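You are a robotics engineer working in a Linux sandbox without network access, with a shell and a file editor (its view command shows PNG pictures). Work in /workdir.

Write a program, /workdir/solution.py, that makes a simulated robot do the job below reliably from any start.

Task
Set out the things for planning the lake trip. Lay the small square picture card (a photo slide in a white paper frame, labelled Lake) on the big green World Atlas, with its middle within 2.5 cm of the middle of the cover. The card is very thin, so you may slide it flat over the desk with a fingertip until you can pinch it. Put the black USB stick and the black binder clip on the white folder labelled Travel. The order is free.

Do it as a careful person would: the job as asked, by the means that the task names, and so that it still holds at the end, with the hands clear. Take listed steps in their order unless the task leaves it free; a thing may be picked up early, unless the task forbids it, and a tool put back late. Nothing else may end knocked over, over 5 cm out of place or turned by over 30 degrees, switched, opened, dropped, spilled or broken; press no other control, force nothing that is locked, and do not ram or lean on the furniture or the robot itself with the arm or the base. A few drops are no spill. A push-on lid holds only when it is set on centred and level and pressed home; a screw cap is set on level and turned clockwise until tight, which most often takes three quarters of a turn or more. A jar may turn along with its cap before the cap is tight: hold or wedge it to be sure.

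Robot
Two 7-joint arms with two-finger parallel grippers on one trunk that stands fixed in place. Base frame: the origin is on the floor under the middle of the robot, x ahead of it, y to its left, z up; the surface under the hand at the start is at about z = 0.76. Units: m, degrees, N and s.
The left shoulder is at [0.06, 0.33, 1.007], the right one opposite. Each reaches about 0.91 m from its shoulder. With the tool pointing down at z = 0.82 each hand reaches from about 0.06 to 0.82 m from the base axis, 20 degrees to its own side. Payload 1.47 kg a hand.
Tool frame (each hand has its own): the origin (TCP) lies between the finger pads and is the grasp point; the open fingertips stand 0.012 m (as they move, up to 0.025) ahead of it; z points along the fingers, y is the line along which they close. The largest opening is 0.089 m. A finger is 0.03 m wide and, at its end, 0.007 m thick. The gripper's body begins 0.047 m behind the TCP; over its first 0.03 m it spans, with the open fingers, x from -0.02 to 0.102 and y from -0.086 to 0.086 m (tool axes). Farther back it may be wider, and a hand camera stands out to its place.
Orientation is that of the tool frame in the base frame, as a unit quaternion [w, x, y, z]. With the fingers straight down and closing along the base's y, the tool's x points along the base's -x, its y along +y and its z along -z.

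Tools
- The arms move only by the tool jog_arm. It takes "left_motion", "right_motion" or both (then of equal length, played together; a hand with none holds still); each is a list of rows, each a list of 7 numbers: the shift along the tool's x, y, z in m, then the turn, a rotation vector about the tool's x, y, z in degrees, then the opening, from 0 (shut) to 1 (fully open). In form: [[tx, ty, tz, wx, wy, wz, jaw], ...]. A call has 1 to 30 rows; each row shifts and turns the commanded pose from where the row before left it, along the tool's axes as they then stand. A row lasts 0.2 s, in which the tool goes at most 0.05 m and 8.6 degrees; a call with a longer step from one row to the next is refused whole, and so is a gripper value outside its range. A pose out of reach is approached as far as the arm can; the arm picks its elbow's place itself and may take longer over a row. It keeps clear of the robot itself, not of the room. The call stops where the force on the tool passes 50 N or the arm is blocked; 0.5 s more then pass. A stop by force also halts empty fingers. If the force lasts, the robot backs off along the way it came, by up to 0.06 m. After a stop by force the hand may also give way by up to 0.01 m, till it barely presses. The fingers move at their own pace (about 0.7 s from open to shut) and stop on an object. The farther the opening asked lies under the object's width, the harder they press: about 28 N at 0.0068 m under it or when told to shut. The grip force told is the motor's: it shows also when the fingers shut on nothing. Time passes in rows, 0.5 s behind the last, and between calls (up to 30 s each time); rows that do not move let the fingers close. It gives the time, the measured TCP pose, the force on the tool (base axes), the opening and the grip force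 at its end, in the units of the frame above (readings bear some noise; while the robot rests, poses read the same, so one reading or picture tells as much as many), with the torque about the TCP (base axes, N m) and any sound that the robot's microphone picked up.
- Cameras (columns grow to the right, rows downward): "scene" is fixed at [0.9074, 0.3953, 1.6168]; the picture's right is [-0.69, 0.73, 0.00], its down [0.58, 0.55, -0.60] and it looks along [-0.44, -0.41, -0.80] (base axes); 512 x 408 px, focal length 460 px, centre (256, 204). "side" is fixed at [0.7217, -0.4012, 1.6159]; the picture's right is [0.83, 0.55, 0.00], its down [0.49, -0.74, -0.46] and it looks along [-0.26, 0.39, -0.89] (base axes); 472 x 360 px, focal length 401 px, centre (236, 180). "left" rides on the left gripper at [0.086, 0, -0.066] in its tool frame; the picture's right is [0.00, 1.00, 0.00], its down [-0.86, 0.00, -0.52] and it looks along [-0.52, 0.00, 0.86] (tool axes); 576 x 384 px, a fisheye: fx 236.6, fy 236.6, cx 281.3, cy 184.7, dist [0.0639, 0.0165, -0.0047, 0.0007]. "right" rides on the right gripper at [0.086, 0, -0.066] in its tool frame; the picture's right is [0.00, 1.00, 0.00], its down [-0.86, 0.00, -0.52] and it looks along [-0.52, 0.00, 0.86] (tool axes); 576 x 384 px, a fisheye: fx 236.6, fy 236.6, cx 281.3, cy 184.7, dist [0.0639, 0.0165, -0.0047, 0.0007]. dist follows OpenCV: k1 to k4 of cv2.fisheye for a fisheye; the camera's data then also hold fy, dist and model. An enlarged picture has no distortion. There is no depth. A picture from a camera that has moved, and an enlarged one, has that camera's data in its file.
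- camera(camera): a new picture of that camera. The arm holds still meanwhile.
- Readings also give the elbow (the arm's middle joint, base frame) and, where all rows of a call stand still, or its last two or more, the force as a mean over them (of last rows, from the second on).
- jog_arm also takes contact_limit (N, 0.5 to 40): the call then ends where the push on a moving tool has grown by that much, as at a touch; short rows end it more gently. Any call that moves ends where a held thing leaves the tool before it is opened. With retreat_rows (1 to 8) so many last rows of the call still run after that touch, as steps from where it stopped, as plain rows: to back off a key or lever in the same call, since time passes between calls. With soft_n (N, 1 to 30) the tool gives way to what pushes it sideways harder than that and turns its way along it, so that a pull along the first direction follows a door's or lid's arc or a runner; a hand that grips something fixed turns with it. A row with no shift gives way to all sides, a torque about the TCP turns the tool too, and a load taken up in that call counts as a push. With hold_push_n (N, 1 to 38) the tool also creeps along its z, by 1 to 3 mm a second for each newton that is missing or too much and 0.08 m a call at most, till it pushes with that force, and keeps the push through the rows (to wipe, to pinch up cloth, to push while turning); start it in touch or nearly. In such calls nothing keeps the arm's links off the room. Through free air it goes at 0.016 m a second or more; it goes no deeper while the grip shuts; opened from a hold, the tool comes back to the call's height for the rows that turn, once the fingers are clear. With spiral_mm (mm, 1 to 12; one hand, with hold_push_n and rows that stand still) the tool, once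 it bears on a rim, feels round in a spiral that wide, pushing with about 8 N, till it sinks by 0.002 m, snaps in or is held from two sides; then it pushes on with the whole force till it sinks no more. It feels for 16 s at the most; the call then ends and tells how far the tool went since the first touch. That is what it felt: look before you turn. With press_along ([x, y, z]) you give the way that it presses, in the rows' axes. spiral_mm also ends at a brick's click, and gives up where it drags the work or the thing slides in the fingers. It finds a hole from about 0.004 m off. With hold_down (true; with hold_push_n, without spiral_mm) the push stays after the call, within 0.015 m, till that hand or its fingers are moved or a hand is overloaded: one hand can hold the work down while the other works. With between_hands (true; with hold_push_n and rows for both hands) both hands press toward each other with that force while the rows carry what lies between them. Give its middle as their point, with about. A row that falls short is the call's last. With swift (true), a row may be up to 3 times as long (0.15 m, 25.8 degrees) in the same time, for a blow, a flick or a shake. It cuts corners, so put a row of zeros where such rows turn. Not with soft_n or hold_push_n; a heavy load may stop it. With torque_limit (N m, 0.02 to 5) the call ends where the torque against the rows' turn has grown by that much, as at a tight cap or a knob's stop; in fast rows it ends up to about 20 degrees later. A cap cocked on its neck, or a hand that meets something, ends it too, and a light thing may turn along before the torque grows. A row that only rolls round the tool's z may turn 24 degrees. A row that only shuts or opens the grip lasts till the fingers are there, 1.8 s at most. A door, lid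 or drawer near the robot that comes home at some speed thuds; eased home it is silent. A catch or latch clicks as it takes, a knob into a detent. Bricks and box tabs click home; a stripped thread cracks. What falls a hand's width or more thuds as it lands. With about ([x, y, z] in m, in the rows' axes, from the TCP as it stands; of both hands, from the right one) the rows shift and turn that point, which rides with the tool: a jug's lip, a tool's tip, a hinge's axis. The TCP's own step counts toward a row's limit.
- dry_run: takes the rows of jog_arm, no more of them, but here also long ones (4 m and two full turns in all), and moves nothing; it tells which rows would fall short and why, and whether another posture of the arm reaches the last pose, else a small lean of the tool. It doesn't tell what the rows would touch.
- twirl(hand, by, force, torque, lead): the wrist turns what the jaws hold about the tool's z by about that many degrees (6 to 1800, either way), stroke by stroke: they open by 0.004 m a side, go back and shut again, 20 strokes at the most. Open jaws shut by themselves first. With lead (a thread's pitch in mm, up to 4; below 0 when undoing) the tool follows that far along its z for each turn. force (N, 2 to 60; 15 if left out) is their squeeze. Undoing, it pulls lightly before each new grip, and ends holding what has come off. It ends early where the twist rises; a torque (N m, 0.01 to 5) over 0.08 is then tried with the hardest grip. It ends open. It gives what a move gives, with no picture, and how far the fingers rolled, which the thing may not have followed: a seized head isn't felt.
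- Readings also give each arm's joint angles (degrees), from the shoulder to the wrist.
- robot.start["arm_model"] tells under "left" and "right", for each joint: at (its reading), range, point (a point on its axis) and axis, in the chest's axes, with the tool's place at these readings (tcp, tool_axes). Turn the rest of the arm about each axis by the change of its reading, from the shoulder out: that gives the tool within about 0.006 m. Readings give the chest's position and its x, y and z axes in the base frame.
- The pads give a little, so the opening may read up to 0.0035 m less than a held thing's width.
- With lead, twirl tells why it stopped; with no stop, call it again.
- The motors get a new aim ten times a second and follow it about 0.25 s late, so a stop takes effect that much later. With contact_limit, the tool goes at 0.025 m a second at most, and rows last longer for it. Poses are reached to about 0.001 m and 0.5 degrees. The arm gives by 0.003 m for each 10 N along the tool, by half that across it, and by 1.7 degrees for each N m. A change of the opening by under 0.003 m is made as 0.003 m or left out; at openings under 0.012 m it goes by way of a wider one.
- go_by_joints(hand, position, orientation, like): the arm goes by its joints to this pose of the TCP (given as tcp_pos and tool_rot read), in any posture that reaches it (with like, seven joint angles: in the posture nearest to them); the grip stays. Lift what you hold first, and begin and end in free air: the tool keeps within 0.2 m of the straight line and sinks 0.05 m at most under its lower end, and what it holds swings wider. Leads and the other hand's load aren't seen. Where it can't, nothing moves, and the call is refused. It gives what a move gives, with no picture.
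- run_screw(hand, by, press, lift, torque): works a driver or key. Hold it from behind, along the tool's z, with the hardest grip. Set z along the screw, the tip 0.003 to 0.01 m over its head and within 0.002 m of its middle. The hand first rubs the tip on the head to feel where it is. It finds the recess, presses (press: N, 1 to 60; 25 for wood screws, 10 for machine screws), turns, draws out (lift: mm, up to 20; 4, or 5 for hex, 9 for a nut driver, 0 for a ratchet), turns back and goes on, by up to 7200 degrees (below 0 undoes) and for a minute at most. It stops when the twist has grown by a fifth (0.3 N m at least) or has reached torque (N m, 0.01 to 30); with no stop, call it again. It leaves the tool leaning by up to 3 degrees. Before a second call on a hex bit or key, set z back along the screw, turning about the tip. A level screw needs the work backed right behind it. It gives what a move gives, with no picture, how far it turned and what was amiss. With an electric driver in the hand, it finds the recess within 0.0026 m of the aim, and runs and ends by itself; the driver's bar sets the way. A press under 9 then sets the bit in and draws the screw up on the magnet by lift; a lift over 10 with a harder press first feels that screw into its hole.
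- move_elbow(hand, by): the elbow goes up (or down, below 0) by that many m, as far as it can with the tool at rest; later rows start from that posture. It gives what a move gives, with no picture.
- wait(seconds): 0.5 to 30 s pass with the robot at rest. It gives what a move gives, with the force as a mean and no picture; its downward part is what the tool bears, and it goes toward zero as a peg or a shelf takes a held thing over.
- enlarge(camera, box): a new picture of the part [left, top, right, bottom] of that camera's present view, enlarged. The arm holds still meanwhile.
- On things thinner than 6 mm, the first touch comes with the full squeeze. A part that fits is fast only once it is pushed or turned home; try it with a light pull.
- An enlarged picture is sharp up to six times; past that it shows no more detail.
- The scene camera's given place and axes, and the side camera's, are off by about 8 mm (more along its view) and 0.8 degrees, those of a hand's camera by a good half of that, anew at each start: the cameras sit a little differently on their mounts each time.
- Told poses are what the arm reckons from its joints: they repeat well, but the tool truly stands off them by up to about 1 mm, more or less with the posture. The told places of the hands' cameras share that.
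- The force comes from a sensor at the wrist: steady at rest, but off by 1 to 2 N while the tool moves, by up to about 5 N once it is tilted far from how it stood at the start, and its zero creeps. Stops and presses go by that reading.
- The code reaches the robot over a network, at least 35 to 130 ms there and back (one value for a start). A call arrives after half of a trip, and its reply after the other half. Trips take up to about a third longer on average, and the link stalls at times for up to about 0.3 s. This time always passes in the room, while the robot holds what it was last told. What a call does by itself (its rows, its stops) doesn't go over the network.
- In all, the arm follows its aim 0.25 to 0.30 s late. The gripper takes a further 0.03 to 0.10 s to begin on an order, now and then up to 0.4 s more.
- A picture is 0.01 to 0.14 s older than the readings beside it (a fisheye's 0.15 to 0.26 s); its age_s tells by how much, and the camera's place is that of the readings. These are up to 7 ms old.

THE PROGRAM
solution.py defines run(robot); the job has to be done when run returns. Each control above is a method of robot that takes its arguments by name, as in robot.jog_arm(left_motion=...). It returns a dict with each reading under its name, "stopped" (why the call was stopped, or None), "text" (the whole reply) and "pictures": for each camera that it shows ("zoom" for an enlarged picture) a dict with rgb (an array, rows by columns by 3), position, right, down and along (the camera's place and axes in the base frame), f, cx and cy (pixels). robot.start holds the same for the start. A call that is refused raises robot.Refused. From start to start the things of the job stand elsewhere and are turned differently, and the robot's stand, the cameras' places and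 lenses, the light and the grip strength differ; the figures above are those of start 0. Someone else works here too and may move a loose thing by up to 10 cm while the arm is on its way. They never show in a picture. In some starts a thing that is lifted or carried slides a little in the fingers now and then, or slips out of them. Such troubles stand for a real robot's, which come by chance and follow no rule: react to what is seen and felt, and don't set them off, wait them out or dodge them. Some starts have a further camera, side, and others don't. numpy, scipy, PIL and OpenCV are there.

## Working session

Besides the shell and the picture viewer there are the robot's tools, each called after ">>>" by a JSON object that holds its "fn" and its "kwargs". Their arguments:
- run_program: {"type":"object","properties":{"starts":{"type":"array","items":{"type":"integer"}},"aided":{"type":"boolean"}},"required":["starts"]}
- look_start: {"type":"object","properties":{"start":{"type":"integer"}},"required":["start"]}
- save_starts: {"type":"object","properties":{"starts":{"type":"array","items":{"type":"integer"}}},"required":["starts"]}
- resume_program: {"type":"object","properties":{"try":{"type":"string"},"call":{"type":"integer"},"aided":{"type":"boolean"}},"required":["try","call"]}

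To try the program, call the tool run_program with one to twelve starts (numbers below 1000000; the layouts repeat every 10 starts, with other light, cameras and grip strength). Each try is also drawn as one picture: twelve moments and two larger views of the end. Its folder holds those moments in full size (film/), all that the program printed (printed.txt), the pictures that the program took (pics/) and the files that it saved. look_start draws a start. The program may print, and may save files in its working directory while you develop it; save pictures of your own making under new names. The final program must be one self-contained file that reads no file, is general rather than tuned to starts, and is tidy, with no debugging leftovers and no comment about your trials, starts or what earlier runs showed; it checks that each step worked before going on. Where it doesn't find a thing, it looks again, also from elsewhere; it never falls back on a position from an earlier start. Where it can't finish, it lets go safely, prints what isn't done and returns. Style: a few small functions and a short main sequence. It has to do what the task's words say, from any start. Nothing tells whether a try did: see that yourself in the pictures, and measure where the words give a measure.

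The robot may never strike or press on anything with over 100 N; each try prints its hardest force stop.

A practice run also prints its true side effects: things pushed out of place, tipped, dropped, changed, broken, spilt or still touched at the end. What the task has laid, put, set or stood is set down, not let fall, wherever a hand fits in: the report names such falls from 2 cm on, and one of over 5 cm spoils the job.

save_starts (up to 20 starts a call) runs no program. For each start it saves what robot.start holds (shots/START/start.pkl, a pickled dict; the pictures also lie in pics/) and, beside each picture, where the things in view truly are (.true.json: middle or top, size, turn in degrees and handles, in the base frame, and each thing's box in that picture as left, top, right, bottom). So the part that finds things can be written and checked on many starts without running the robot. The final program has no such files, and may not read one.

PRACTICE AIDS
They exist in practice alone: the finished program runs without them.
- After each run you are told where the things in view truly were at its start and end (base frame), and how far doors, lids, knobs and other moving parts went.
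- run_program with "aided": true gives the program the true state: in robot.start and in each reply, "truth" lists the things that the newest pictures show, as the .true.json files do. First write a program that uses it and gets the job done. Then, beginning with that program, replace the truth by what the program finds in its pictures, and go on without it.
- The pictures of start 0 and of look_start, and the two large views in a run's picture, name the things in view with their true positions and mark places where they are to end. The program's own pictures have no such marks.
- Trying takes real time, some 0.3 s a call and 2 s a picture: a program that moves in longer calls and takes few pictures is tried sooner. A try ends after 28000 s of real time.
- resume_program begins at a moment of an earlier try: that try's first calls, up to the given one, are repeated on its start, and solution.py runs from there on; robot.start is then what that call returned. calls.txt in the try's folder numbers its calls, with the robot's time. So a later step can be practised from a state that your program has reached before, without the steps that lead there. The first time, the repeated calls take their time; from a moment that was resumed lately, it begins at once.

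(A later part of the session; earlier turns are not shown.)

View /workdir/runs/025_start53682/film.png

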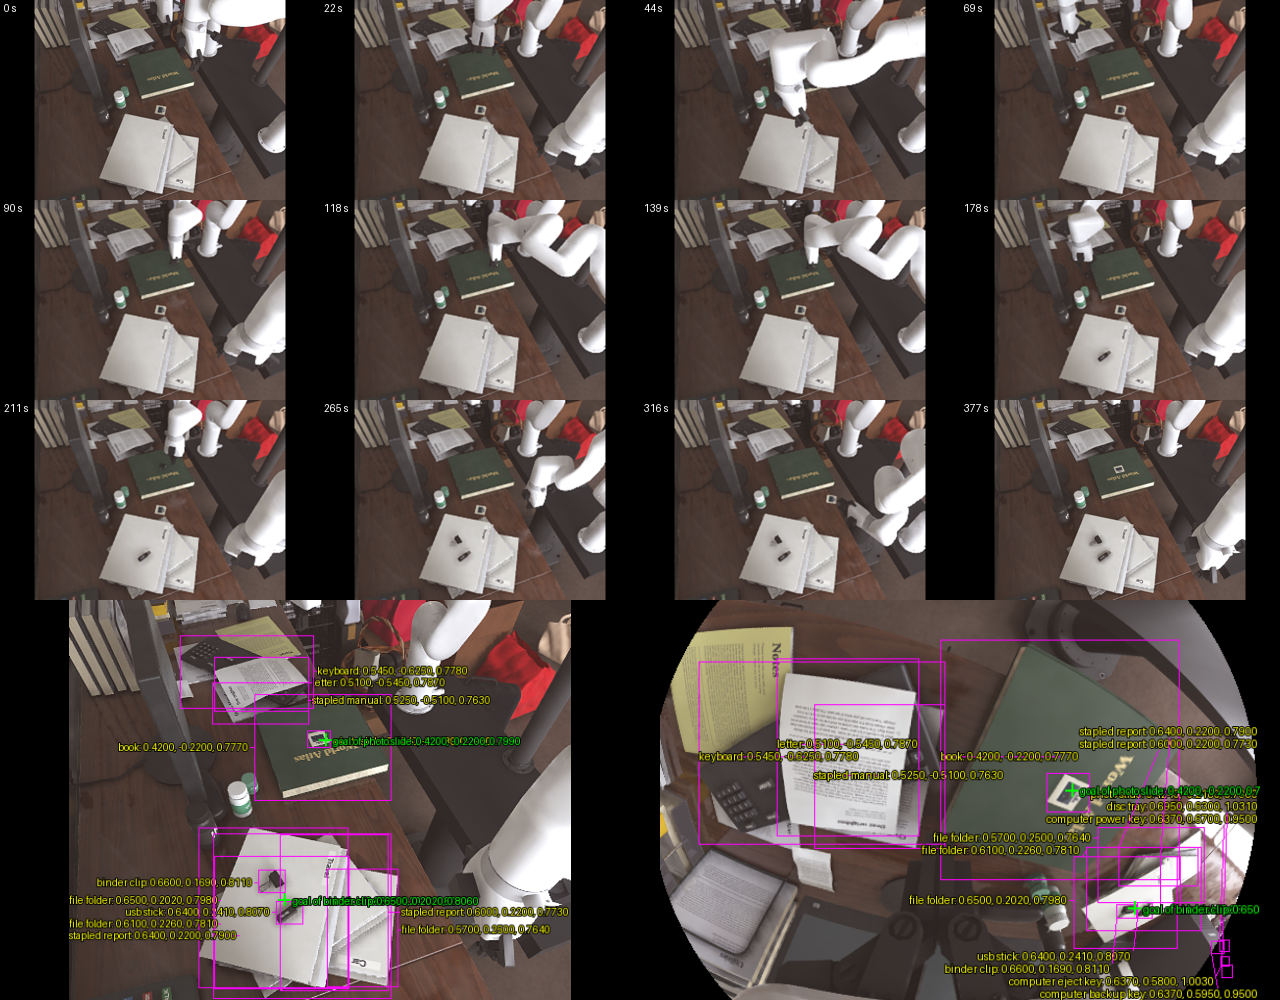

